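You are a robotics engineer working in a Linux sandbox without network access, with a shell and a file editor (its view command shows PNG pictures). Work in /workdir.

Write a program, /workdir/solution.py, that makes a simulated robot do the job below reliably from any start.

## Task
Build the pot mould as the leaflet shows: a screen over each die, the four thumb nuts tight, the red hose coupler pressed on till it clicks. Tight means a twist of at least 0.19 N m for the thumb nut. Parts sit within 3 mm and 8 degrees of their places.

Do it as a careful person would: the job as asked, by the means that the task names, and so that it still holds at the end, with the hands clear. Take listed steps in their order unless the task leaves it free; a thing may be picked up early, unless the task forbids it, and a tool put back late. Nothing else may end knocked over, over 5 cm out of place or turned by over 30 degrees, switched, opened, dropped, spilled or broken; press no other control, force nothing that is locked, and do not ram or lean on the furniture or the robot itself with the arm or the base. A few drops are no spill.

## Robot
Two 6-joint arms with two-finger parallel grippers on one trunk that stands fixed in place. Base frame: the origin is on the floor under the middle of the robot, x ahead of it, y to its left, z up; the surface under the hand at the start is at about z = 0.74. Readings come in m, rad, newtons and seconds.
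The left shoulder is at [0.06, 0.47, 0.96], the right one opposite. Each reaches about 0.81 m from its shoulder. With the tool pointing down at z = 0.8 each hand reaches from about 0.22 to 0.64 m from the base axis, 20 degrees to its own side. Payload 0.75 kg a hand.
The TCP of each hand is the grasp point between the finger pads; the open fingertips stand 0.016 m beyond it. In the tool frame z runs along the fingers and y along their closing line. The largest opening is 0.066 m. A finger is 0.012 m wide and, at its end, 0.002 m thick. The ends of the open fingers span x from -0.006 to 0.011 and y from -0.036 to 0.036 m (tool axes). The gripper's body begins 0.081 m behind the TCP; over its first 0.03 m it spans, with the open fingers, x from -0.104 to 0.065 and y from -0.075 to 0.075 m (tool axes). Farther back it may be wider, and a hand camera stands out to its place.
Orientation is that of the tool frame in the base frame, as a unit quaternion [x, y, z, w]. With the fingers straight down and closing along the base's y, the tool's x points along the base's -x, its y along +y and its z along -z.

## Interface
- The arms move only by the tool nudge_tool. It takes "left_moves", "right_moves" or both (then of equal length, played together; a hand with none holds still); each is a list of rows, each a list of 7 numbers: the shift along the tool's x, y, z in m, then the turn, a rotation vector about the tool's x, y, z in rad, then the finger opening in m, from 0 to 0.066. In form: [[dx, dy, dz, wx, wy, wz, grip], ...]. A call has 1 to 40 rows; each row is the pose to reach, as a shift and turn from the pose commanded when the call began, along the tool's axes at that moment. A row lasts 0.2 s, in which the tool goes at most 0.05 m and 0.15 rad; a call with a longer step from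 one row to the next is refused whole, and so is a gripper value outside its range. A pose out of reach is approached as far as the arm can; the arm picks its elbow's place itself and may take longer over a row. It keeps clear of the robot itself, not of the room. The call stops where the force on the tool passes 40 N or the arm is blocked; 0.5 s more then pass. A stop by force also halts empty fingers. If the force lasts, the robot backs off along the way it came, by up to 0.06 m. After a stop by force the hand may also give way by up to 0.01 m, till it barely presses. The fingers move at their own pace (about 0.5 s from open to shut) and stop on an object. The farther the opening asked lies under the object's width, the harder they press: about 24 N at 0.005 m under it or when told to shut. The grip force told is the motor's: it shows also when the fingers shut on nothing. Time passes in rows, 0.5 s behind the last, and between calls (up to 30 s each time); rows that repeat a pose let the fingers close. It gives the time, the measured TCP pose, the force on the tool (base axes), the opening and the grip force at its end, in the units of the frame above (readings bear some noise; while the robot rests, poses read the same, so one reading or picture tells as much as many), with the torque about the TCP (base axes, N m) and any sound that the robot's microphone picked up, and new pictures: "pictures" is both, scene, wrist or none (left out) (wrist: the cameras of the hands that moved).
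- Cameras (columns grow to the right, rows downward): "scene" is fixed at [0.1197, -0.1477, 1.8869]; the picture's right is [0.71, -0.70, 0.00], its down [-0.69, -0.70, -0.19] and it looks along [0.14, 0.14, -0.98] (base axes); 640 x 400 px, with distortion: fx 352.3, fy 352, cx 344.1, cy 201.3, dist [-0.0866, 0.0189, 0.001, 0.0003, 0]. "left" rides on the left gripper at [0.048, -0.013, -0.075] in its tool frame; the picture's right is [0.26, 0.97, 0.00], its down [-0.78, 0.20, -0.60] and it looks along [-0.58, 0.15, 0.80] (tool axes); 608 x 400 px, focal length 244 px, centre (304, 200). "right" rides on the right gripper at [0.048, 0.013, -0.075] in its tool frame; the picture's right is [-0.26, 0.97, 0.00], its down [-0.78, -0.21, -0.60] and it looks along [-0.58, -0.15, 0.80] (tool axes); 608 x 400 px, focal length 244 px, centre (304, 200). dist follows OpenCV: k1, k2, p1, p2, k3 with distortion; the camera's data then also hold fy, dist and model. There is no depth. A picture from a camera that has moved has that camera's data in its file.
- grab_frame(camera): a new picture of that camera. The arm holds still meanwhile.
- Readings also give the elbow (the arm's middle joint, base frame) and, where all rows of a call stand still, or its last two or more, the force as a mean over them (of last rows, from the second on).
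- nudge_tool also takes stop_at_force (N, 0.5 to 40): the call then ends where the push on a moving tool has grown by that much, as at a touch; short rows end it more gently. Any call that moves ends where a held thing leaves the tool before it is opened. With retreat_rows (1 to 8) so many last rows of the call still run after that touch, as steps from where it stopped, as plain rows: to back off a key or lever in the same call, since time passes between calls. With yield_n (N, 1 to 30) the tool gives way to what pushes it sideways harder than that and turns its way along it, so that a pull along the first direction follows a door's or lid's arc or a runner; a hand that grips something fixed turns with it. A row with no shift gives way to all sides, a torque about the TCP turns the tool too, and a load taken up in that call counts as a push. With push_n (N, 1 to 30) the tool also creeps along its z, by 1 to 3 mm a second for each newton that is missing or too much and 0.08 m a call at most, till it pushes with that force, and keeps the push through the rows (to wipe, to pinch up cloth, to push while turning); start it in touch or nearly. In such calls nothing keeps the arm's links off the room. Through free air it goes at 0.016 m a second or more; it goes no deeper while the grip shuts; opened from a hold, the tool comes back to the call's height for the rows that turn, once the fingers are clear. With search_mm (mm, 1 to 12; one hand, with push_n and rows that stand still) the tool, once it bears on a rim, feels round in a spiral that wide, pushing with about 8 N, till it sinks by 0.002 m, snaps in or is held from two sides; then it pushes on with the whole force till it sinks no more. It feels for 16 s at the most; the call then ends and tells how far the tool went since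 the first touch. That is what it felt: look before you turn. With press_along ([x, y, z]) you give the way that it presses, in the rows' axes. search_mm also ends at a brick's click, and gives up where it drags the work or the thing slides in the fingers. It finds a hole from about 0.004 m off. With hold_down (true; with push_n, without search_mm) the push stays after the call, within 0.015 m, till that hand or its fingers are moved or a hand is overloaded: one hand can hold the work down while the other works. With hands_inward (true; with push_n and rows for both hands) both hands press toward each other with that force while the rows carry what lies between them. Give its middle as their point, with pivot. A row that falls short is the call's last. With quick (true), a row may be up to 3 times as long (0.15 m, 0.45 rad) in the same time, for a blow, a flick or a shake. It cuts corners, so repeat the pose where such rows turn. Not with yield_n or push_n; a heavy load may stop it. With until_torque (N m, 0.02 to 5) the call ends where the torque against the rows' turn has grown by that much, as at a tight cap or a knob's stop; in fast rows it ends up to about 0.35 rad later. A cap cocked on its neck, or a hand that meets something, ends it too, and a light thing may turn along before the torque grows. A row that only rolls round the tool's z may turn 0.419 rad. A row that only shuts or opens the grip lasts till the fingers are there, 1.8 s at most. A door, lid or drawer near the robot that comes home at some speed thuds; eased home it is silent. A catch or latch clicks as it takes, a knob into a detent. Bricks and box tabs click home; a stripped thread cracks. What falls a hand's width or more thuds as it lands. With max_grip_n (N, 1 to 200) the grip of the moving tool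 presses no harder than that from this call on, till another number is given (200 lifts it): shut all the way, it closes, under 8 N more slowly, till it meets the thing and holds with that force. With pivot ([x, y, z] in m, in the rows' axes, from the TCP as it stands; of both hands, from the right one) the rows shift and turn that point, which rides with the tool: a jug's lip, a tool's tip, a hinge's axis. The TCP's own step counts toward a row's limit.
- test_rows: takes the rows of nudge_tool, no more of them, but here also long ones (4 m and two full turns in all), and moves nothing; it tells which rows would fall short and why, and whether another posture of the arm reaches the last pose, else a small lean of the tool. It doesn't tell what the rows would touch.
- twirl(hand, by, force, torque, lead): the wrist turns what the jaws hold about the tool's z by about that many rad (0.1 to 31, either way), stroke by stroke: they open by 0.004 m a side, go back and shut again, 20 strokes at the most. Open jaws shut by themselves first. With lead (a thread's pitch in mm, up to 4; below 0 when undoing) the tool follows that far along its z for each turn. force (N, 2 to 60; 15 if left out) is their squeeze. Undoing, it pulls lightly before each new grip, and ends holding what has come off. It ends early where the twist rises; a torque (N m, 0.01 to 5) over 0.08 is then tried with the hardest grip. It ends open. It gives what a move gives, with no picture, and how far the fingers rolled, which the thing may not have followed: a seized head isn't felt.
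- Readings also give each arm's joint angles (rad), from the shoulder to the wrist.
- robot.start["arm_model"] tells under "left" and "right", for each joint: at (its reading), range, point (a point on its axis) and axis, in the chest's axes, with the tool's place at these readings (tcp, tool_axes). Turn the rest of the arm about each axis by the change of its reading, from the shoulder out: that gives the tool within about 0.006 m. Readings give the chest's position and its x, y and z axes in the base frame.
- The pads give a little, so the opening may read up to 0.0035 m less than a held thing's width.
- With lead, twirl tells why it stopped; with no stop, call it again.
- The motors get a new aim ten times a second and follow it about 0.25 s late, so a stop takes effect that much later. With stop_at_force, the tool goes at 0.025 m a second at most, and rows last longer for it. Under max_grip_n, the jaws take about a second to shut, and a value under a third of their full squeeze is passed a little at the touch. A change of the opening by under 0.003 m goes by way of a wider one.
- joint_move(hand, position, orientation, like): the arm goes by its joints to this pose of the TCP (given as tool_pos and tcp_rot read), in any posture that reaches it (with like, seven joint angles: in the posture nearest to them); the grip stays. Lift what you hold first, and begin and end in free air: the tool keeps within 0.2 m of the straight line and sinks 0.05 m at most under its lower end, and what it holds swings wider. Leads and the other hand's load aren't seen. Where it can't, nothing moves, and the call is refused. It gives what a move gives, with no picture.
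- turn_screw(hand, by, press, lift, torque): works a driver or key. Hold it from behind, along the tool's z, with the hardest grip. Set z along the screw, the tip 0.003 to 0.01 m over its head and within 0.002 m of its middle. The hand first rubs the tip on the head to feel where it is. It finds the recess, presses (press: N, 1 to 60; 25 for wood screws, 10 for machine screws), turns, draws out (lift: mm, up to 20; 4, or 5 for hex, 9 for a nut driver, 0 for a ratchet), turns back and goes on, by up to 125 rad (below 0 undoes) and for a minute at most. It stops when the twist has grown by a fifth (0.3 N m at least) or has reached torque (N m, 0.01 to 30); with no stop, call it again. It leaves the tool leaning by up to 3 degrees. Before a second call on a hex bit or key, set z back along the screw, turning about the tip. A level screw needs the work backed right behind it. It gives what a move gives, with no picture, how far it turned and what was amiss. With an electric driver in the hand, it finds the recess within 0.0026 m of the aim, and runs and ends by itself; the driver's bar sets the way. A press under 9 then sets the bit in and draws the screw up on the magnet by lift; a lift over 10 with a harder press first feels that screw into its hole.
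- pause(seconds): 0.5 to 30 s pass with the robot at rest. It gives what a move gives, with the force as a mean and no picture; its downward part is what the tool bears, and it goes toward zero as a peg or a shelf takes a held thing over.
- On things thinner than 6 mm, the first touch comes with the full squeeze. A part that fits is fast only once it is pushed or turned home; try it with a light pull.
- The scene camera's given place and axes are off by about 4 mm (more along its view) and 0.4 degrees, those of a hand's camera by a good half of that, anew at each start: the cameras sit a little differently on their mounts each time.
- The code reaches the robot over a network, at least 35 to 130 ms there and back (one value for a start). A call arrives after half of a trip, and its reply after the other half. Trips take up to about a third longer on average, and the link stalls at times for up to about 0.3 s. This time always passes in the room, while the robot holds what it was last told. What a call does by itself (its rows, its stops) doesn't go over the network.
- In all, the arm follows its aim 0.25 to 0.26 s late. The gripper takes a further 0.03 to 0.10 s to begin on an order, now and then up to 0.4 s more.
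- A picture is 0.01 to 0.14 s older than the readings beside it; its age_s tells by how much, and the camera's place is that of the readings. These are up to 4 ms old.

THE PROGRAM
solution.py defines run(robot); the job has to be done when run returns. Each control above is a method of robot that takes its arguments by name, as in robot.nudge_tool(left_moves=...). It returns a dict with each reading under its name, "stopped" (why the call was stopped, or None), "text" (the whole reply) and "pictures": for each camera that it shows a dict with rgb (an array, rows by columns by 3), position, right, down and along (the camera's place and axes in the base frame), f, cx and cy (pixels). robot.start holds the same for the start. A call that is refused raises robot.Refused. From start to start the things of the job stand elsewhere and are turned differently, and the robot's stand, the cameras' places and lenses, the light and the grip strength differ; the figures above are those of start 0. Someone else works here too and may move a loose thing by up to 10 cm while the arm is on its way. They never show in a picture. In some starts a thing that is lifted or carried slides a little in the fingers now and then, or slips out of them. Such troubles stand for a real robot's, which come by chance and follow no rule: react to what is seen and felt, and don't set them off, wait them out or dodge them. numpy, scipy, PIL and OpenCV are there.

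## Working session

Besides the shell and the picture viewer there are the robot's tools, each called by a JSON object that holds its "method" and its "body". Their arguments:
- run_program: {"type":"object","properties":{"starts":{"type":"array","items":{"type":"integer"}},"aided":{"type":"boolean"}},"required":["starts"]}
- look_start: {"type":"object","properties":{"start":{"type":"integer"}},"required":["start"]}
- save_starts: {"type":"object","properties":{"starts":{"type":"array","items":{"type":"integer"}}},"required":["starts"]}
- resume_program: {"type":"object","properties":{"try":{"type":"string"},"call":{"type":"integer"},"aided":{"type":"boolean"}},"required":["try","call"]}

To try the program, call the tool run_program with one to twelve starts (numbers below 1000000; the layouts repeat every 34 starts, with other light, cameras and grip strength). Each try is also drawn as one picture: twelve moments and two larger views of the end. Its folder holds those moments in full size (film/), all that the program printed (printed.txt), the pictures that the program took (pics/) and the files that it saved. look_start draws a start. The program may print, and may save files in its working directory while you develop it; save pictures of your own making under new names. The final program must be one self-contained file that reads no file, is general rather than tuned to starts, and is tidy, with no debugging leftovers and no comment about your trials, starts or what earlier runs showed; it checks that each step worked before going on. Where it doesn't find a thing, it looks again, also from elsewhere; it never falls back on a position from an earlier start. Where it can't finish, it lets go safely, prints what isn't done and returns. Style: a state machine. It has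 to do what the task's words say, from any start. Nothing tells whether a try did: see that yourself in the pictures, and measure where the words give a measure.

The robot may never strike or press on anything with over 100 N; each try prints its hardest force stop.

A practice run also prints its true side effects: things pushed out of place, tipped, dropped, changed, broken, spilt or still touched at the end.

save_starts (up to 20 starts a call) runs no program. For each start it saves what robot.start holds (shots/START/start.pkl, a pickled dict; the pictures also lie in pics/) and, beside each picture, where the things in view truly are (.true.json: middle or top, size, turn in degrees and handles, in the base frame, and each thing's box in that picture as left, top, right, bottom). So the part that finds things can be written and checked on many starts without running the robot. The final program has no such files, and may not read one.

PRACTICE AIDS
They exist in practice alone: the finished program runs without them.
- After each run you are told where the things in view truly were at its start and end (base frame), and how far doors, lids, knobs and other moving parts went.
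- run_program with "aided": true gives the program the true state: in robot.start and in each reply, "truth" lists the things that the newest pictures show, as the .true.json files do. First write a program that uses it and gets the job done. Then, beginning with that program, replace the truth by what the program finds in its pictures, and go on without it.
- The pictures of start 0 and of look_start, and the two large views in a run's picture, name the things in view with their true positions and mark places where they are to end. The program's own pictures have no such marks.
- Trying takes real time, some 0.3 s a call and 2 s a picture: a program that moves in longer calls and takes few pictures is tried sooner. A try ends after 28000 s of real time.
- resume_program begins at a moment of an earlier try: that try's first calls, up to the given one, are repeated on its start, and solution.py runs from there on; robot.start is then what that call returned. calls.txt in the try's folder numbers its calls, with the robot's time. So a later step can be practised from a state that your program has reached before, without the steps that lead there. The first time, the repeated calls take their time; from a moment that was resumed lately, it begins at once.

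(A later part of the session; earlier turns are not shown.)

```bash
cd /workdir && cat src/30_picture.py
```

```text
# ---------------------------------------------------------------------------------------------
# Pictures and edge matching
# ---------------------------------------------------------------------------------------------

class Picture:
    """A picture with its camera's `frame`. `blind` marks pixels of the robot, `known` those of known things."""

    def __init__(self, data):
        self.rgb = data["rgb"]
        axes = np.array([data["right"], data["down"], data["along"]]).T
        self.frame = pose(data["position"], Rotation.from_matrix(axes).as_matrix())
        self.focal = np.array([data["f"], data.get("fy", data["f"])])
        self.centre = np.array([data["cx"], data["cy"]]) - 0.5
        self.distortion = data.get("dist")
        self.size = np.array(self.rgb.shape[1::-1])
        self.blind = np.zeros(self.rgb.shape[:2], np.uint8)
        self.blind[:3] = self.blind[-3:] = self.blind[:, :3] = self.blind[:, -3:] = 1
        self.known = np.zeros_like(self.blind)
        logs = cv2.GaussianBlur(np.log(self.rgb.astype(np.float32) + 25), (0, 0), 0.8)
        self.tones = logs @ np.float32([[1 / 3, 1 / 3, 1 / 3], [0.7, 0, -0.7], [0.5, -1, 0.5]]).T
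        self.slopes = [cv2.Sobel(self.tones, cv2.CV_32F, dx, 1 - dx, scale=1 / 8) for dx in (1, 0)]

    def project(self, points):
        """Pixels of points that are given in the camera's frame."""
        flat = points[..., :2] / np.maximum(points[..., 2:], 5 * MM)
        if self.distortion is not None:
            k1, k2, p1, p2, k3 = self.distortion
            x, y = flat[..., 0], flat[..., 1]
            r = np.minimum(x * x + y * y, 2)
            gain = 1 + r * (k1 + r * (k2 + r * k3))
            flat = np.stack([x * gain + 2 * p1 * x * y + p2 * (r + 2 * x * x),
                             y * gain + 2 * p2 * x * y + p1 * (r + 2 * y * y)], -1)
        return flat * self.focal + self.centre

    def pixels(self, points):
        """Pixels of points that are given in the base frame."""
        return self.project(apply(inverse(self.frame), points))

    def cover(self, mask, points, rim=0):
        """Paint the convex hull of points in the camera's frame into the mask."""
        hull = cv2.convexHull(self.project(points).clip(-4000, 4000).round().astype(np.int32))
        cv2.fillConvexPoly(mask, hull, 1)
        if rim:
            cv2.polylines(mask, [hull], True, 1, 2 * rim)

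    @staticmethod
    def sample(image, pixels):
        if not pixels.size:
            return np.zeros(pixels.shape[:-1] + image.shape[2:], image.dtype)
        grid = np.float32(pixels if pixels.ndim == 3 else pixels[None])
        values = cv2.remap(image, grid, None, cv2.INTER_LINEAR, borderMode=cv2.BORDER_REPLICATE)
        return values if pixels.ndim == 3 else values[0]

    def shows(self, pixels):
        return self.sample(self.blind, pixels) == 0

    def contrast(self, pixels, normals):
        """Edge strength across each normal (N, 2) at its row of pixels (N, K, 2)."""
        gx, gy = (self.sample(slope, pixels) for slope in self.slopes)
        nx, ny = np.float32(normals).T[:, :, None, None]
        across, along = gx * nx + gy * ny, gx * ny - gy * nx
        return np.maximum(np.sqrt(np.einsum("ijk,ijk->ij", across, across))
                          - np.sqrt(np.einsum("ijk,ijk->ij", along, along)), 0)

    @cached_property
    def colours(self):
        """Masks of the kit's colours, judged against the table's own colour."""
        grid = np.mgrid[0.3:0.66:0.01, -0.5:0.5:0.01].reshape(2, -1).T
        spots = self.pixels(np.c_[grid, np.full(len(grid), TABLE)])
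        spots = spots[self.sample(self.blind | self.known, spots) == 0]
        table = np.median(self.sample(self.tones, spots) if len(spots) > 50 else self.tones[self.blind == 0], 0)
        light, warm, pink = np.moveaxis(self.tones - table, 2, 0)
        red = (warm > 0.06) & (pink > 0.025 + 0.35 * warm)
        brass = (warm > 0.28) & (pink < 0.1 * warm)
        blue = warm < -0.25
        plain = ~(red | brass | blue)
        busy = np.hypot(self.slopes[0][..., 0], self.slopes[1][..., 0]) > 0.025
        masks = {"red": red, "brass": brass, "blue": blue, "black": plain & (light < -0.36),
                 "steel": plain & (busy | (light > 0.25) | (light < -0.25) | (pink > 0.013)),
                 "table": (abs(light) < 0.36) & (abs(warm) < 0.035) & (abs(pink) < 0.016)}
        return {name: np.float32(mask & (self.blind == 0)) for name, mask in masks.items()}


class Contour:
    """The edge points of a shape that a picture can show, for a pose in the camera's frame."""

    def __init__(self, picture, shape, relative, screens=(), most=500):
        self.picture = picture
        samples, outline = shape.edges(inverse(relative)[:3, 3])
        points = apply(relative, samples[:, :3])
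        pixels = picture.project(points)
        tangents = (picture.project(points + 1e-5 * samples[:, 3:6] @ relative[:3, :3].T) - pixels) / 1e-5
        scale = np.linalg.norm(tangents, axis=1) + 1e-9
        weights = np.minimum(scale * samples[:, 12] / 3, 1) * np.where(outline, 1, 0.4)
        keep = np.flatnonzero((points[:, 2] > 0.02) & picture.shows(pixels))
        for other, other_relative in screens:
            if len(keep):
                back = inverse(other_relative)
                keep = keep[~other.hides(back[:3, 3], apply(back, points[keep]))]
        self.share = weights[keep].sum() / (weights.sum() + 1e-9)
        stride = len(keep) / most
        if stride > 1:
            keep, weights = keep[(np.arange(most) * stride).astype(int)], weights * stride
        self.points, self.weights = samples[keep, :3], weights[keep]
        self.normals = np.c_[tangents[keep, 1], -tangents[keep, 0]] / scale[keep, None]
        self.amount = self.weights.sum()

    @classmethod
    def of_lines(cls, picture, lines, relative):
        """A contour made of straight lines (N, 2, 3) that are all in view."""
        contour, count = cls.__new__(cls), 24
        along = np.linspace(0.1, 0.9, count)[:, None]
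        tangents = np.diff(picture.project(apply(relative, lines)), axis=1)[:, 0]
        normals = tangents[:, ::-1] * (1, -1) / np.linalg.norm(tangents, axis=1)[:, None]
        contour.picture, contour.normals = picture, np.repeat(normals, count, 0)
        contour.points = np.vstack([a + along * (b - a) for a, b in lines])
        contour.weights, contour.amount = np.ones(len(contour.points)), len(contour.points)
        return contour

    def scores(self, pixels):
        """How well the contour lies on edges for each of K placements (N, K, 2)."""
        contrast = self.picture.contrast(pixels, self.normals)
        return self.weights @ (self.picture.shows(pixels) * contrast / (contrast + 0.03)) / self.amount

    def measure(self, relative, reach):
        """Each point's distance to the likeliest edge, its weight, and its rate with the pose."""
        points = apply(relative, self.points)
        steps = np.arange(-reach - 1, reach + 1.01, 0.5)
        pixels = self.picture.project(points)[:, None] + self.normals[:, None] * steps[:, None]
        profile = self.picture.contrast(pixels, self.normals)
        inner = profile[:, 2:-2]
        peaks = (inner >= profile[:, 1:-3]) & (inner > profile[:, 3:-1]) & self.picture.shows(pixels[:, 2:-2])
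        merit = peaks * inner / (inner + 0.03) * np.exp(-(steps[2:-2] / reach) ** 2)
        best, rows = merit.argmax(1) + 2, np.arange(len(points))
        before, peak, after = (profile[rows, best + k] for k in (-2, 0, 2))
        gaps = steps[best] + np.clip((before - after) / np.minimum(before - 2 * peak + after, -1e-6) / 2, -0.5, 0.5)
        weights = self.weights * (merit.max(1) > 0) * peak ** 2 / (peak ** 2 + 0.012 ** 2)
        pull = np.c_[self.normals, -(self.normals * points[:, :2]).sum(1) / points[:, 2]]
        pull = pull * self.picture.focal[0] / points[:, 2:] @ relative[:3, :3]
        return gaps, weights, np.c_[pull, np.cross(self.points, pull)]

    def equations(self, relative, reach):
        """Robust normal equations for a nudge of the pose."""
        gaps, weights, rates = self.measure(relative, reach)
        weights = weights / (1 + (gaps / (0.6 * reach)) ** 2) ** 2 / (0.5 * reach) ** 2
        return rates.T @ (rates * weights[:, None]), rates.T @ (weights * gaps)

    def quality(self, relative):
        """The share of the contour that lies on an edge."""
        gaps, weights, _ = self.measure(relative, 2)
        slack = 0.5 + 0.25 * MM * self.picture.focal[0] / norm(relative[:3, 3])
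        return float(weights @ np.exp(-0.5 * (gaps / slack) ** 2) / self.amount)


def fit_alone(picture, shape, frame, covariance, screens=(), reaches=(4, 3, 3, 2, 2, 1.5)):
    """Fit one shape with the camera held fixed. Gives its pose, the quality and the share in view."""
    start = relative = inverse(picture.frame) @ frame
    prior = np.linalg.inv(covariance + 1e-12 * np.eye(6))
    for count, reach in enumerate(reaches):
        if count % 3 == 0:
            contour = Contour(picture, shape, relative, screens, most=250)
            if contour.amount < 3:
                return frame, 0.0, 0.0
        matrix, vector = contour.equations(relative, reach)
        relative = nudged(relative, np.linalg.solve(matrix + prior, vector - prior @ between(start, relative)))
    return picture.frame @ relative, contour.quality(relative), contour.share


def sweep(picture, shape, frames, offsets, screens=(), keep=1):
    """Try each pose at each offset (base frame) and give the best few poses."""
    found = []
    for frame in frames:
        contour = Contour(picture, shape, inverse(picture.frame) @ frame, screens, most=110)
        if contour.amount > 3 and contour.share > 0.15:
            points = apply(frame, np.vstack([contour.points, contour.points.mean(0)]))
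            pixels = picture.pixels(points)[:, None]
            rates = (picture.pixels(points[:, None] + np.eye(3) * 1e-5) - pixels) / 1e-5
            common = np.float32(picture.pixels(points[-1] + offsets) - pixels[-1])
            own = np.float32(offsets) @ np.float32(rates[:-1] - rates[-1])
            scores = contour.scores(np.float32(pixels[:-1]) + common + own)
            found.append((scores.max(), shifted(frame, *offsets[scores.argmax()])))
    return [frame for _, frame in sorted(found, key=lambda entry: -entry[0])[:keep]]


def level_grid(reach, step):
    line = np.linspace(-reach, reach, 2 * int(np.ceil(reach / step)) + 1)
    return np.stack(np.meshgrid(line, line, [0.0]), -1).reshape(-1, 3)


def freedom(kind, frame, pivot, spread):
    """The covariance of a nudge of a part that may shift, and turn about a pivot, in its parent's axes."""
    root = adjoint(inverse(frame) @ pose(pivot)) * spread
    root[5] *= kind.folds > 0
    return root @ root.T


def resting_freedom(kind, frame, shift, turn=10 * DEG):
    """For a part on a level surface. One that is not upright may rest a little unevenly."""
    uneven = np.array([1.5 * MM, 3 * DEG, 3 * DEG]) * (lean_of(frame) > 2 * DEG)
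    return freedom(kind, frame, kind.middle(frame), np.r_[shift, shift, uneven, turn])


def held_freedom(kind, frame):
    """For a part between the fingers; `frame` is in the tool's."""
    return freedom(kind, frame, PINCH, np.r_[1.5 * MM, 0.4 * MM, 1.5 * MM, 1 * DEG, 2.5 * DEG, 1 * DEG])


# ---------------------------------------------------------------------------------------------
# Finding things
# ---------------------------------------------------------------------------------------------

TOPPLED = 25 * DEG
WORK_AREA = np.mgrid[0.16:0.86:0.003, -0.82:0.82:0.003].transpose(1, 2, 0)
BLOBS = {"bar": (5, 35, 0.12), "die": (17, 9, 0.35), "nut": (18, 7, 0.33), "coupler": (7, 6, 0.03),
         "screen": (18, 11, 0.33)}     # height of the colour and blur in mm, least share of it


@dataclass
class Sighting:
    kind: Kind
    frame: np.ndarray
    merit: float


def find_plate(picture):
    starts = [pose((x, y, TABLE), rot_z(yaw * DEG))
              for x in (0.42, 0.58) for y in (-0.24, -0.08, 0.08, 0.24) for yaw in (-8, -4, 0, 4, 8)]
    fits = [fit_alone(picture, PLATE, frame, resting_freedom(BASE, frame, 10 * MM))
            for frame in sweep(picture, PLATE, starts, level_grid(0.08, 3 * MM), keep=6)]
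    frame, quality, _ = max(fits, key=lambda fit: fit[1], default=(None, 0, 0))
    return Sighting(BASE, frame, quality)


def find_leaflet(picture, plate):
    """The pose of the leaflet's foot, which is somewhere behind the plate."""
    starts = [plate @ pose((0.21, y, 0), rot_z(yaw * DEG)) for y in (-0.16, 0, 0.16) for yaw in range(-21, 22, 3)]
    fits = [fit_alone(picture, LEAFLET, frame, resting_freedom(BASE, frame, 10 * MM))
            for frame in sweep(picture, LEAFLET, starts, level_grid(0.08, 4 * MM), keep=4)]
    frame, quality, _ = max(fits, key=lambda fit: fit[1], default=(None, 0, 0))
    return frame if quality > 0.3 else None


def colour_spots(picture, family):
    """Places on the table where the picture shows the family's colour outside the known things."""
    height, blur, least = BLOBS[family]
    colour = kinds_of(family)[0].colour
    places = np.dstack([WORK_AREA, np.full(WORK_AREA.shape[:2], TABLE + height * MM)])
    pixels = picture.pixels(places)
    plan = picture.sample(picture.colours[colour] * (picture.known == 0), pixels)
    hidden = np.float32(picture.known | picture.blind)
    table = picture.sample(np.maximum(picture.colours["table"], 0.5 * hidden), pixels)
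    share = cv2.GaussianBlur(plan, (0, 0), blur / 3) - 0.6 * cv2.GaussianBlur(plan, (0, 0), blur)
    peaks = (share > least) & (share == cv2.dilate(share, np.ones((9, 9))))
    peaks = np.argwhere(peaks & (cv2.GaussianBlur(table, (0, 0), 12) > 0.25))
    peaks = sorted(peaks, key=lambda at: -share[tuple(at)])[:2 * COUNTS[family] + 3]
    return [np.r_[WORK_AREA[tuple(at)], TABLE] for at in peaks]


def colour_merit(picture, kind, frame):
    """How far the part's pixels have its colour, and those round it the table's (0 to 1)."""
    relative = inverse(picture.frame) @ frame
    body, painted = np.zeros_like(picture.blind), np.zeros_like(picture.blind)
    for solid in kind.shape.solids:
        picture.cover(body, apply(relative, solid.corners))
        picture.cover(painted, apply(relative, solid.corners), rim=2)
    free = (picture.blind == 0) & (picture.known == 0)
    inside = (body > 0) & free
    around = (cv2.dilate(painted, np.ones((5, 5))) > painted) & free
    if not inside.any() or not around.any():
        return 0.0
    colour, usual = {"bar": ("blue", 0.55), "coupler": ("red", 0.04), "screen": ("steel", 0.7)}.get(
        kind.family, (kind.colour, 0.85))
    return float(min(picture.colours[colour][inside].mean() / usual, 1)
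                 * min(1.5 * picture.colours["table"][around].mean(), 1))


def identify(picture, family, place, screens, toppled):
    """The part of the family that best explains the picture near a place on the table."""
    pixel = norm(place - picture.frame[:3, 3]) / picture.focal[0]
    offsets = level_grid(0.1, 4 * MM) if family == "bar" else level_grid(16 * MM, min(3 * pixel, 2 * MM))
    best = Sighting(None, None, 0.0)
    for kind in kinds_of(family):
        starts = kind.rests(place, toppled)
        starts = sweep(picture, kind.shape, starts, offsets, screens * (family != "bar"), 2 + 4 * toppled)
        for start in with_lookalikes(kind, starts):
            frame, quality, share = fit_alone(picture, kind.shape, start, resting_freedom(kind, start, 5 * MM), screens)
            merit = quality * min(share / 0.6, 1) * colour_merit(picture, kind, frame) * likelihood(frame)
            if merit > best.merit:
                best = Sighting(kind, frame, merit)
    return best


def with_lookalikes(kind, frames):
    """These poses, and for a bar also those one window farther along, which fit nearly as well."""
    shifts = COLUMNS if kind.family == "bar" else [0]
    return [frame @ pose((0, shift * MM, 0)) for frame, shift in product(frames, shifts)]


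def likelihood(frame):
    """A toppled pose is fitted more freely, so it has to fit better than an upright one."""
    return 0.92 if lean_of(frame) > TOPPLED else 1.0
```

```bash
cd /workdir && cat src/40_arm.py
```

```text
# ---------------------------------------------------------------------------------------------
# Arms
# ---------------------------------------------------------------------------------------------

UPPER_ARM, UPPER_KINK, FOREARM, HAND = 0.30586, 0.1961, 0.3, 0.1997
JOINT_LOW = np.array([-3.0, -1.8, 0.36, -3.0, 0.1, -3.03])
JOINT_HIGH = np.array([3.0, 1.215, 3.0, 3.0, 2.18, 3.03])
STIFFNESS = np.array([240.0, 240, 240, 80, 80, 80])     # N m per rad
WIDE = 0.066
DOWN = np.diag([-1.0, 1.0, -1.0])
PINCH = np.array([3.7, 0, 14.5]) * MM       # where the fingertips meet a part, in the tool frame

# How far an arm may differ from its readings: shoulder place and tilt, joint zeros, link lengths,
# sag of the three lifting joints, the hand's seat on the wrist, and a stray that is new in each posture.
STRAY = np.array([0.5 * MM] * 3 + [0.15 * DEG] * 3)
ARM_SPREAD = np.r_[[5 * MM] * 3, [0.003] * 2, 0.012, 0.012, 0.02, 0.04, 0.04, 0.06, [1.5 * MM] * 2,
                   [0.008] * 3, [1.5 * MM] * 3, [0.005] * 2, STRAY]


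class Trouble(Exception):
    """A step did not work out."""


def hand_pose(place, yaw, tilt):
    """The tool with its fingertips at a place, leaning by `tilt` from straight down toward `yaw`."""
    return pose(place, rot_z(yaw) @ rot_y(-tilt) @ DOWN) @ pose(-PINCH)


def hand_angles(frame):
    yaw = np.arctan2(-frame[0, 1], frame[1, 1])
    return yaw, np.arctan2(-frame[2, 0], -frame[2, 2])


def sag(joints):
    """How far the joints hang from their aims."""
    return np.array([0, 0.010 + 0.015 * np.sin(joints[1] + UPPER_KINK), 0.010, 0, 0, 0])


def slack(joints):
    """How far the joints trail their aims."""
    return np.array([0.004, 0, 0, 0.002, 0.003, 0.0045]) + 0.62 * sag(joints)


class Arm:
    """One arm: its calibrated kinematics, its camera and its moves, which are made in joint space.

    `joints` are the angles as read, `aim` the commanded ones. Poses are true ones unless they are
    called nominal.
    """

    def __init__(self, robot, side, belief):
        self.robot, self.side, self.belief = robot, side, belief
        self.sign = 1 if side == "left" else -1
        start = robot.start
        self.shoulder = np.round(np.add(start["chest position"], start["arm_model"][side]["point"][1]), 3)
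        self.mount = pose((0.048, -0.0127 * self.sign, -0.075),
                          rot_z(self.sign * 165.16 * DEG) @ rot_y(36.65 * DEG) @ rot_z(-90 * DEG))
        self.block = belief.add(ARM_SPREAD)
        self.errors = np.zeros(len(ARM_SPREAD))
        self.senses = np.array([-self.sign, 1, 1, -self.sign, 1, -self.sign])
        self.trim = np.zeros(6)
        self.synced = False
        self.held = None
        self.load = 0.0
        self.parked = False
        self.heard = ""
        self.read(start)
        self.aim = self.goal = self.joints
        self.grip = self.opening

    # Kinematics

    def forward(self, joints, errors=None):
        """The tool's pose at these readings: the nominal one, or with the given errors."""
        e = np.zeros(len(ARM_SPREAD)) if errors is None else errors
        q = joints + e[5:11]
        q[[1, 2, 4]] += e[13:16] * np.sin([q[1] + UPPER_KINK, q[1] + q[2], q[1] + q[2] + q[4]])
        turn = rot_of((e[3], e[4], 0)) @ rot_z(q[0])
        elbow = self.shoulder + e[:3] + turn @ rot_y(q[1] + UPPER_KINK)[:, 2] * (UPPER_ARM + e[11])
        turn = turn @ rot_y(q[1] + q[2])
        wrist = pose(elbow + turn[:, 2] * (FOREARM + e[12]), turn @ rot_z(q[3]) @ rot_y(q[4]) @ rot_z(q[5]))
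        return nudged(wrist, np.r_[e[16:19] + HAND * UP, e[19:21], 0] + e[21:])

    def nominal_joints(self, frame):
        """Joint angles for a nominal pose; beyond reach the elbow's bend goes on below zero."""
        wrist = frame[:3, 3] - HAND * frame[:3, 2] - self.shoulder
        cosine = (wrist @ wrist - UPPER_ARM ** 2 - FOREARM ** 2) / (2 * UPPER_ARM * FOREARM)
        bend = np.arccos(np.clip(cosine, -1, 1))
        heading = np.arctan2(wrist[1], wrist[0])
        lift = (np.arctan2(np.hypot(*wrist[:2]), wrist[2])
                - np.arctan2(FOREARM * np.sin(bend), UPPER_ARM + FOREARM * np.cos(bend)))
        m = (rot_z(heading) @ rot_y(lift + bend)).T @ frame[:3, :3]
        return np.array([heading, lift - UPPER_KINK, bend + UPPER_KINK - max(cosine - 1, 0),
                         np.arctan2(m[1, 2], m[0, 2]), np.arccos(np.clip(m[2, 2], -1, 1)),
                         np.arctan2(m[2, 1], -m[2, 0])])

    def solve(self, frame):
        """The readings at which the tool truly has this pose."""
        joints = self.nominal_joints(frame)
        for _ in range(3):
            slip = inverse(self.forward(joints, self.errors)) @ self.forward(joints)
            joints = self.nominal_joints(frame @ slip)
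        return joints

    def jacobian(self, joints):
        """The TCP's velocity and spin (base frame) for each joint's turn."""
        here = self.forward(joints)
        steps = [between(here, self.forward(joints + 1e-5 * unit)) / 1e-5 for unit in np.eye(6)]
        return np.kron(np.eye(2), here[:3, :3]) @ np.array(steps).T

    @property
    def tool(self):
        return self.forward(self.joints, self.errors)

    def camera_frame(self, errors):
        return self.forward(self.joints, errors) @ self.mount

    def heading(self, place):
        return np.arctan2(place[1] - self.shoulder[1], place[0] - self.shoulder[0])

    # Readings

    def read(self, reply):
        joints = np.delete(reply[self.side + "_joint angles"], 2) * self.senses
        miss = reply[self.side + "_tool_pos"] - self.forward(joints)[:3, 3]
        rates = self.jacobian(joints)[:3]
        self.joints = joints + rates.T @ np.linalg.solve(rates @ rates.T + 0.1 * np.eye(3), miss)
        self.opening = min(reply[self.side + "_width"], WIDE)
        self.squeeze = reply[self.side + "_finger_force"]
        self.force = np.array(reply[self.side + "_force"])
        self.moment = np.array(reply[self.side + "_moment"])
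        self.heard += str(reply.get("heard", ""))

    def wait(self):
        self.read(self.robot.pause(seconds=0.5))

    def picture(self):
        """A new picture of the hand's camera with the fingers masked."""
        self.wait()
        picture = Picture(self.robot.grab_frame(camera=self.side)["pictures"][self.side])
        self.errors[-6:] = 0
        self.belief.reset(self.block[-6:], np.diag(STRAY ** 2))
        picture.frame = self.camera_frame(self.errors)
        for piece in FINGER_PIECES:
            for points in both_fingers(piece, self.opening):
                picture.cover(picture.blind, apply(inverse(self.mount), points), rim=4)
        return picture

    def fit_mount(self):
        """Find the camera's place on the hand from the outline of the fingertips. True if it fits."""
        picture = Picture(self.robot.grab_frame(camera=self.side)["pictures"][self.side])
        lines = np.vstack(both_fingers(FINGER_OUTLINE, self.opening))
        contour = Contour.of_lines(picture, lines, inverse(self.mount))
        prior = np.diag(np.array([3 * MM] * 3 + [0.002] * 3) ** -2)
        fits = []
        for offset in level_grid(2 * MM, 2 * MM):
            relative = inverse(self.mount) @ pose(offset)
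            for reach in (8, 8, 6, 6, 4, 4, 3, 2, 2):
                matrix, vector = contour.equations(relative, reach)
                so_far = between(inverse(self.mount), relative)
                relative = nudged(relative, np.linalg.solve(matrix + prior, vector - prior @ so_far))
            fits.append((contour.quality(relative), relative))
        quality, relative = max(fits, key=lambda fit: fit[0])
        log("mount", self.side, "%.2f" % quality, between(self.mount, inverse(relative)) * 1e3)
        if quality > 0.75:
            self.mount = inverse(relative)
        return quality > 0.75

    # Moves

    def divided(self, start, stops, shift, turn):
        """Joint angles that lead from the start through the stops in steps of at most this size."""
        rows = [start]
        for stop in stops:
            frames = [self.forward(joints) for joints in np.linspace(rows[-1], stop, 4)]
            steps = [between(a, b) for a, b in zip(frames, frames[1:])]
            need = 3 * max(max(norm(step[:3]) / shift, norm(step[3:]) / turn) for step in steps)
            rows += list(np.linspace(rows[-1], stop, int(need) + 2)[1:])
        return rows[1:]

    def command(self, aims):
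        """Send these motor aims as rows."""
        aims = self.divided(self.aim, np.clip(aims, JOINT_LOW, JOINT_HIGH), 0.049, 0.148)
        while aims:
            origin, rows = self.forward(self.aim), []
            while aims and len(rows) < 40 and (not rows or norm(rows[-1][3:6]) < 2.6):
                self.aim = aims.pop(0)
                trace(self)
                rows.append([*between(origin, self.forward(self.aim)).tolist(), self.grip])
            reply = self.robot.nudge_tool(**{self.side + "_moves": rows})
            self.read(reply)
            note(self, reply)
            if reply["stopped"] or "out of reach" in reply["text"]:
                self.aim, self.synced = self.joints - sag(self.joints), False
                raise Trouble(f"the {self.side} arm fell short: {reply['stopped'] or 'out of reach'}")

    def sync(self):
        """In free air, command the present pose outright, so that the aim is known exactly."""
        joints = np.clip(self.joints - sag(self.joints), JOINT_LOW, JOINT_HIGH)
        frame = self.forward(joints)
        self.read(self.robot.joint_move(
            hand=self.side, position=frame[:3, 3].tolist(), like=np.insert(joints * self.senses, 2, 0).tolist(),
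            orientation=Rotation.from_matrix(frame[:3, :3]).as_quat().tolist()))
        self.aim, self.synced = joints, True

    def follow(self, goals, pace=1.0, press=0.0):
        """Lead the joints through these readings, allowing for sag, slack and load; press down in N."""
        goals = np.array(self.divided(self.joints, goals, 0.045 * pace, 0.135 * max(pace, 0.5)))
        ways = np.clip(np.diff(goals, axis=0, prepend=[self.joints]) / 0.002, -1, 1)
        self.command([goal - sag(goal) + way * slack(goal) - self.trim
                      + self.jacobian(goal)[2] * (self.load - press) / STIFFNESS for goal, way in zip(goals, ways)])
        self.goal = goals[-1]

    def go(self, *frames, pace=1.0, press=0.0):
        self.follow([self.solve(frame) for frame in frames], pace, press)

    def slide(self, frame, pace):
        """Go to a pose along a straight line."""
        step = between(self.tool, frame)
        shares = np.linspace(0, 1, int(max(norm(step[:3]) / 0.02, norm(step[3:]) / 0.12)) + 2)[1:]
        self.go(*[nudged(self.tool, share * step) for share in shares], pace=pace)

    def learn(self, gain):
        """In free air, trim the aim by part of what the joints fell short."""
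        self.trim = np.clip(self.trim + gain * (self.joints - self.goal), -0.02, 0.02)

    def miss(self, frame):
        return apply(self.tool, PINCH) - apply(frame, PINCH)

    def settle(self, frame, tolerance, tries=4):
        for _ in range(tries):
            self.slide(frame, 0.3)
            self.learn(0.5)
            log("  settle", self.miss(frame) * 1e3)
            if norm(self.miss(frame) * (1, 1, 0.5)) < tolerance:
                break

        self.grip = float(np.clip(opening, 0, WIDE))
        self.command([self.aim])
```

```bash
cd /workdir && cat src/50_world.py
```

```text
# ---------------------------------------------------------------------------------------------
# What is believed about the cameras, the arms and the things
# ---------------------------------------------------------------------------------------------

NEAR = 0.27     # from how far a hand's camera tells the kinds apart for sure


def least_merit(family):
    """How well a part must fit to count as found. Steel stands out little from the table."""
    return 0.43 if family in ("screen", "coupler") else 0.5


class Belief:
    """The joint covariance of everything that is estimated; each owner keeps its own mean."""

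    def __init__(self):
        self.covariance = np.zeros((0, 0))

    def add(self, spread):
        block = np.arange(len(spread)) + len(self.covariance)
        self.covariance = np.pad(self.covariance, (0, len(spread)))
        self.loosen(block, np.diag(np.square(spread)))
        return block

    def loosen(self, block, covariance):
        self.covariance[np.ix_(block, block)] += covariance

    def reset(self, block, covariance):
        self.covariance[block] = self.covariance[:, block] = 0
        self.loosen(block, covariance)


class SceneCamera:
    def __init__(self, robot, belief):
        self.robot = robot
        self.given = Picture(robot.start["pictures"]["scene"]).frame
        self.block = belief.add([4 * MM, 4 * MM, 8 * MM] + [0.35 * DEG] * 3)
        self.errors = np.zeros(6)
        self.held = None

    def camera_frame(self, errors):
        return nudged(self.given, errors)

    def picture(self):
        picture = Picture(self.robot.grab_frame(camera="scene")["pictures"]["scene"])
        picture.frame = self.camera_frame(self.errors)
        return picture


class Thing:
    """A part. Its `frame` is in the base frame, or in the tool's while an arm holds it."""

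    def __init__(self, kind, frame, block):
        self.kind, self.frame, self.block = kind, frame, block
        self.sure = False                   # has its kind been checked from near by?
        self.slot = None
        self.quality = self.share = 0.0     # in the last picture
        self.failures = 0
        self.misgrasps = []                 # the tool's poses at which taking it has failed

    @property
    def place(self):
        return self.frame[:3, 3]

    @property
    def middle(self):
        return self.kind.middle(self.frame)


class World:
    """Tracks the things and calibrates arms and cameras on them, with one Kalman filter."""

    def __init__(self, robot):
        self.belief = Belief()
        self.arms = [Arm(robot, side, self.belief) for side in ("left", "right")]
        self.scene = SceneCamera(robot, self.belief)
        self.things = []
        self.plate = self.leaflet = self.rim = self.table = None
        self.traces = {}        # for each family, where a part of it was last lost

    def add(self, sighting):
        thing = Thing(sighting.kind, sighting.frame, self.belief.add(np.zeros(6)))
        self.things.append(thing)
        self.put(thing, sighting.frame, resting_freedom(thing.kind, sighting.frame, 20 * MM))
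        return thing

    def put(self, thing, frame, covariance):
        thing.frame = frame
        self.belief.reset(thing.block, covariance)

    def standing(self):
        return [thing for thing in self.things if all(thing is not arm.held for arm in self.arms)]

    def loose(self):
        return [thing for thing in self.standing() if thing is not self.plate and not thing.slot]

    def seat(self, slot):
        return self.plate.frame @ slot.frame

    def mark_table(self):
        """Take the area that the things span as known to be table."""
        feet = np.vstack([apply(thing.frame, thing.kind.shape.corners)[:, :2] for thing in self.standing()])
        self.rim = cv2.convexHull(np.float32(feet))
        spots = np.insert(WORK_AREA[::5, ::5].reshape(-1, 2), 2, TABLE, axis=1)
        self.table = [spot for spot in spots if self.bears([spot])]

    def bears(self, points):
        return all(cv2.pointPolygonTest(self.rim, (float(x), float(y)), False) > 0 for x, y, _ in points)

    @staticmethod
    def relative(camera, picture, thing):
        return inverse(camera.mount if thing is camera.held else picture.frame) @ thing.frame

    def in_view(self, camera, picture):
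        """The things that may show in the picture, with their poses in the camera's frame."""
        found = {}
        for thing in self.standing():
            relative = self.relative(camera, picture, thing)
            corners = apply(relative, thing.kind.shape.corners)
            pixels = picture.project(corners[corners[:, 2] > 0.01])
            if ((pixels > 0) & (pixels < picture.size)).all(1).any():
                found[thing] = relative
        if camera.held:
            found[camera.held] = self.relative(camera, picture, camera.held)
        return found

    @staticmethod
    def screens(view, thing=None):
        """The shapes in view that may hide the thing, or all of them."""
        def overlaps(other):
            a, b = view[thing][:3, 3], view[other][:3, 3]
            widths = sum(1.3 * np.hypot(t.kind.radius, t.kind.height) / norm(view[t][:3, 3]) for t in (thing, other))
            return norm(a / norm(a) - b / norm(b)) < widths
        return [(other.kind.shape, relative) for other, relative in view.items()
                if other is not thing and (thing is None or overlaps(other))]

    def contours(self, camera, picture):
        view = self.in_view(camera, picture)
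        farthest = np.inf if camera is self.scene else 0.5
        found = {}
        for thing, relative in view.items():
            if norm(relative[:3, 3]) < farthest:
                contour = Contour(picture, thing.kind.shape, relative, self.screens(view, thing))
                if contour.amount > 6:
                    found[thing] = contour
        return found

    def turned_onto_edges(self, camera, picture, reach):
        """Camera poses, turned by up to `reach`, at which the contours lie best on edges."""
        contours = self.contours(camera, picture)
        shifts = np.float32(level_grid(reach * picture.focal[0], 2)[:, :2])
        side = round(len(shifts) ** 0.5)
        found = []
        for roll in level_grid(reach, 1.2 * DEG)[:, 0][:2 * int(np.ceil(reach / (1.2 * DEG))) + 1]:
            frame, total = picture.frame @ pose(rot=rot_z(roll)), np.zeros(len(shifts))
            for thing, contour in contours.items():
                if thing is not camera.held:
                    pixels = np.float32(picture.project(apply(inverse(frame) @ thing.frame, contour.points)))
                    flat = np.float32((pixels - picture.centre) / picture.focal)
                    moved = pixels[:, None] + shifts + flat[:, None] * (flat @ shifts.T)[..., None]
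                    total += contour.scores(moved) * contour.amount
            total = cv2.GaussianBlur(total.reshape(side, side), (0, 0), 1).ravel()
            right, down = shifts[total.argmax()] / picture.focal
            found.append((total.max(), frame @ pose(rot=rot_of((down, -right, 0)))))
        return [frame for _, frame in sorted(found, key=lambda entry: -entry[0])[:3]]

    def camera_rates(self, camera):
        """How the camera's pose changes with each entry of the belief."""
        frame = camera.camera_frame(camera.errors)
        rates = np.zeros((6, len(self.belief.covariance)))
        for index, unit in zip(camera.block, np.eye(len(camera.block))):
            rates[:, index] = between(frame, camera.camera_frame(camera.errors + 1e-5 * unit)) / 1e-5
        return rates

    def turn_doubt(self, camera):
        """How far the camera may be turned from its believed pose, seen from the plate."""
        frame = camera.camera_frame(camera.errors)
        rates = self.camera_rates(camera)[3:]
        rates[:, self.plate.block[3:]] -= frame[:3, :3].T @ self.plate.frame[:3, :3]
        return np.sqrt(np.linalg.eigvalsh(rates @ self.belief.covariance @ rates.T)[-1])

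    def update(self, camera, picture):
        """Fit all that is believed to the picture."""
        for thing in self.things:
            thing.quality = thing.share = 0.0
        frame = picture.frame = camera.camera_frame(camera.errors)
        covariance, rates, doubt = self.belief.covariance, self.camera_rates(camera), self.turn_doubt(camera)
        starts = [frame]
        if doubt > 0.6 * DEG and camera is not self.scene:
            starts += self.turned_onto_edges(camera, picture, min(3 * doubt, 10 * DEG))
        gain = covariance @ rates.T @ np.linalg.inv(rates @ covariance @ rates.T)
        fits = [Fit(self, camera, picture, rates, gain @ between(frame, start)) for start in starts]
        max(fits, key=lambda fit: fit.merit).commit()

    def screens_of(self, camera, picture, thing):
        return self.screens({**self.in_view(camera, picture), thing: self.relative(camera, picture, thing)}, thing)

    def seek_held(self, arm, picture):
        """Find the held part in the picture, also if it has slid, swung or twisted in the fingers."""
        thing, tool = arm.held, picture.frame @ inverse(arm.mount)
        shape, covariance = thing.kind.shape, held_freedom(thing.kind, thing.frame)
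        frame, quality, _ = fit_alone(picture, shape, tool @ thing.frame, covariance)
        starts = [tool @ turned(thing.frame, PINCH, rot_y(swing * DEG))
                  for swing in range(-24, 25, 3 if thing.kind.family == "bar" else 8)]
        if thing.kind.folds == 4 and abs(thing.frame[1, :2]).min() > 0.1:
            starts += [tool @ thing.frame @ pose(rot=rot_z(twist * DEG)) for twist in range(-45, 45, 3)]
        offsets = level_grid(10 * MM, 1 * MM)[:, (0, 2, 1)] @ tool[:3, :3].T
        fits = [fit_alone(picture, shape, start, held_freedom(thing.kind, inverse(tool) @ start))
                for start in sweep(picture, shape, starts, offsets, keep=3)]
        frame, best, _ = max(fits + [(frame, quality + 0.08, 1)], key=lambda fit: fit[1])
        moved = between(tool @ thing.frame, frame)
        log("  held", thing.kind.name, "%.2f" % quality, ["%.2f" % f[1] for f in fits], moved * 1e3)
        if best <= Fit.GOOD:
            return False
        if best > quality + 0.08 or norm(moved[:3]) > 1.5 * MM:
            self.put(thing, inverse(tool) @ frame, held_freedom(thing.kind, inverse(tool) @ frame))
        else:
            self.belief.loosen(thing.block, covariance / 16)
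        return True

    def credit(self, thing, kind):
        """How readily the part is taken to be of this kind, by what is known of it and of the others."""
        others = sum(other.kind is kind and other.slot is not None for other in self.things)
        if others >= COUNTS[kind.family] / len(kinds_of(kind.family)):
            return 0.0
        return 0.9 if thing.sure and kind is not thing.kind else 1.0

    def seek_standing(self, camera, picture, thing):
        """Find a loose part in the picture round its believed pose, and tell round from square."""
        screens, fits = self.screens_of(camera, picture, thing), []
        ground = np.r_[thing.middle[:2], apply(thing.frame, thing.kind.shape.corners)[:, 2].min()]
        for kind in kinds_of(thing.kind.family):
            yaws = range(-4, 5) if kind.folds == 2 else range(-45, 45, 9) if kind.folds else [0]
            starts = [turned(thing.frame, thing.middle, rot_z(yaw * DEG)) for yaw in yaws]
            if lean_of(thing.frame) > TOPPLED or kind.leans and kind.family in self.traces and not thing.sure:
                starts += kind.rests(ground, toppled=True)
            offsets, keep = level_grid(15 * MM, 1.25 * MM), 2 + len(starts) // 12
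            for start in with_lookalikes(kind, sweep(picture, kind.shape, starts, offsets, screens, keep)):
                frame, quality, share = fit_alone(
                    picture, kind.shape, start, resting_freedom(kind, start, 8 * MM), screens)
                merit = quality * min(share / 0.3, 1) * likelihood(frame) * self.credit(thing, kind)
                fits.append(Sighting(kind, frame, merit))
        best = max(fits, key=lambda fit: fit.merit, default=Sighting(thing.kind, thing.frame, 0))
        log("  seek", thing.kind.name, ["%s%.0f %.2f" % (f.kind.name[0], lean_of(f.frame) / DEG, f.merit) for f in fits], (best.kind.middle(best.frame) - thing.middle) * 1e3)
        if best.merit < least_merit(best.kind.family):
            return False
        thing.kind, thing.sure = best.kind, norm(thing.place - picture.frame[:3, 3]) < NEAR
        self.put(thing, best.frame, resting_freedom(best.kind, best.frame, 8 * MM))
        return True

    def lacking(self):
        """The families of which not all parts are known."""
        return [family for family, count in COUNTS.items()
                if sum(thing.kind.family == family for thing in self.things) < count]

    def forget(self, thing, place):
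        """Give up a part that is not where it was believed to be; `place` is where to look first."""
        log("FORGET", thing.kind.name, place)
        self.things.remove(thing)
        self.traces[thing.kind.family] = place

    def review(self, camera, picture):
        """Check the loose parts nearby whose kind is not sure or that did not show. True if any was found."""
        found = False
        for thing in self.loose():
            poor = thing.quality < Fit.GOOD
            near = norm(thing.place - picture.frame[:3, 3]) < NEAR + 0.08 * poor
            if near and thing.share > 0.6 and (poor or not thing.sure):
                if self.seek_standing(camera, picture, thing):
                    found = True
                elif thing.quality < 0.3:
                    self.forget(thing, thing.middle)
        return found

    def sightings(self, camera, picture, family):
        """What may be parts of the family among the unknown things on the table, the likeliest first."""
        view = self.in_view(camera, picture)
        for thing, relative in view.items():
            for solid in thing.kind.shape.solids:
                picture.cover(picture.known, apply(relative, solid.corners), rim=1)
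        found = [identify(picture, family, spot, self.screens(view), family in self.traces)
                 for spot in colour_spots(picture, family)[:5 if family in self.traces else None]
                 if camera is self.scene or norm(spot - picture.frame[:3, 3]) < 0.5]
        return sorted((sighting for sighting in found if sighting.kind), key=lambda sighting: -sighting.merit)

    def discover(self, camera, picture):
        """Add the missing parts that the picture shows. True if there are any."""
        count = len(self.things)
        for family in self.lacking():
            least = 0.36 if camera is self.scene else least_merit(family)
            for sighting in self.sightings(camera, picture, family):
                gap = min(norm(sighting.kind.middle(sighting.frame) - thing.middle) for thing in self.standing())
                log("sighted", sighting.kind.name, fmt(sighting.frame), "%.2f" % sighting.merit) if sighting.merit > 0.25 else None
                if sighting.merit > least and gap > (0.05 if family == "bar" else 0.022) and family in self.lacking():
                    self.add(sighting)
        return len(self.things) > count

    def look(self, camera, thing=None):
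        """Take a picture and learn from it. With a thing: search for it, and tell if it was found."""
        picture = camera.picture()
        found = thing is not None and (self.seek_held(camera, picture) if thing is camera.held
                                       else self.seek_standing(camera, picture, thing))
        if thing in self.loose() and not found:
            self.forget(thing, thing.middle)
        self.update(camera, picture)
        if camera is self.scene or self.turn_doubt(camera) < 0.3 * DEG:
            reviewed = camera is not self.scene and self.review(camera, picture)
            if self.discover(camera, picture) or reviewed:
                self.update(camera, picture)
        record(self, camera, picture)
        return found and thing in self.things


class Fit:
    """One attempt to explain a picture by a change of all that the world believes."""

    GOOD = 0.4

    def __init__(self, world, camera, picture, camera_rates, change):
        self.world, self.camera, self.picture, self.change = world, camera, picture, change
        picture.frame = self.camera_frame()
        self.contours = world.contours(camera, picture)
        self.rates = {}
        for thing in self.contours:
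            rates = -adjoint(inverse(thing.frame) @ picture.frame) @ camera_rates * (thing is not camera.held)
            rates[:, thing.block] = np.eye(6)
            self.rates[thing] = rates
        self.used = list(self.contours)
        for reach in (3, 2) if camera is world.scene else (8, 6, 5, 4, 3, 3, 2):
            self.step(reach)
        self.judge()
        self.used = [thing for thing in self.contours if self.qualities[thing] > self.GOOD * self.leniency(thing)]
        for reach in (2, 1.5):
            self.step(reach)
        self.judge()

    def leniency(self, thing):
        return 0.6 if thing is self.world.plate else 1.0

    def camera_frame(self):
        return self.camera.camera_frame(self.camera.errors + self.change[self.camera.block])

    def relatives(self, things):
        eye = inverse(self.camera_frame())
        return [(thing, (inverse(self.camera.mount) if thing is self.camera.held else eye)
                 @ nudged(thing.frame, self.change[thing.block])) for thing in things]

    def step(self, reach):
        covariance = self.world.belief.covariance
        self.information, pull = np.zeros_like(covariance), np.zeros(len(covariance))
        for thing, relative in self.relatives(self.used):
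            matrix, vector = self.contours[thing].equations(relative, reach)
            rates = self.rates[thing]
            bias = 0.15 * MM + 0.15 * norm(relative[:3, 3]) / self.picture.focal[0]
            sight = relative[:3, :3].T @ relative[:3, 3] / thing.kind.radius
            doubt = np.diag([bias] * 3 + [bias / thing.kind.radius] * 3) ** 2
            doubt[:3, :3] += np.outer(sight, sight) * (bias * 0.7) ** 2
            discount = rates.T @ np.linalg.inv(np.eye(6) + matrix @ doubt)
            self.information += discount @ matrix @ rates
            pull += discount @ (vector + matrix @ rates @ self.change)
        self.change = np.linalg.solve(np.eye(len(pull)) + covariance @ self.information, covariance @ pull)

    def judge(self):
        self.qualities = {thing: self.contours[thing].quality(relative)
                          for thing, relative in self.relatives(self.contours)}
        amounts = [contour.amount for contour in self.contours.values()]
        self.merit = float(np.dot(amounts, list(self.qualities.values())) / (sum(amounts) + 5))

    def commit(self):
        belief = self.world.belief
        trace(None, self.merit)
        for thing, contour in self.contours.items():
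            thing.quality, thing.share = self.qualities[thing], contour.share
        self.picture.frame = self.camera_frame()
        for owner in (*self.world.arms, self.world.scene):
            owner.errors = owner.errors + self.change[owner.block]
        for thing in self.world.things:
            thing.frame = nudged(thing.frame, self.change[thing.block])
        after = np.linalg.solve(np.eye(len(self.change)) + belief.covariance @ self.information, belief.covariance)
        belief.covariance = (after + after.T) / 2
```

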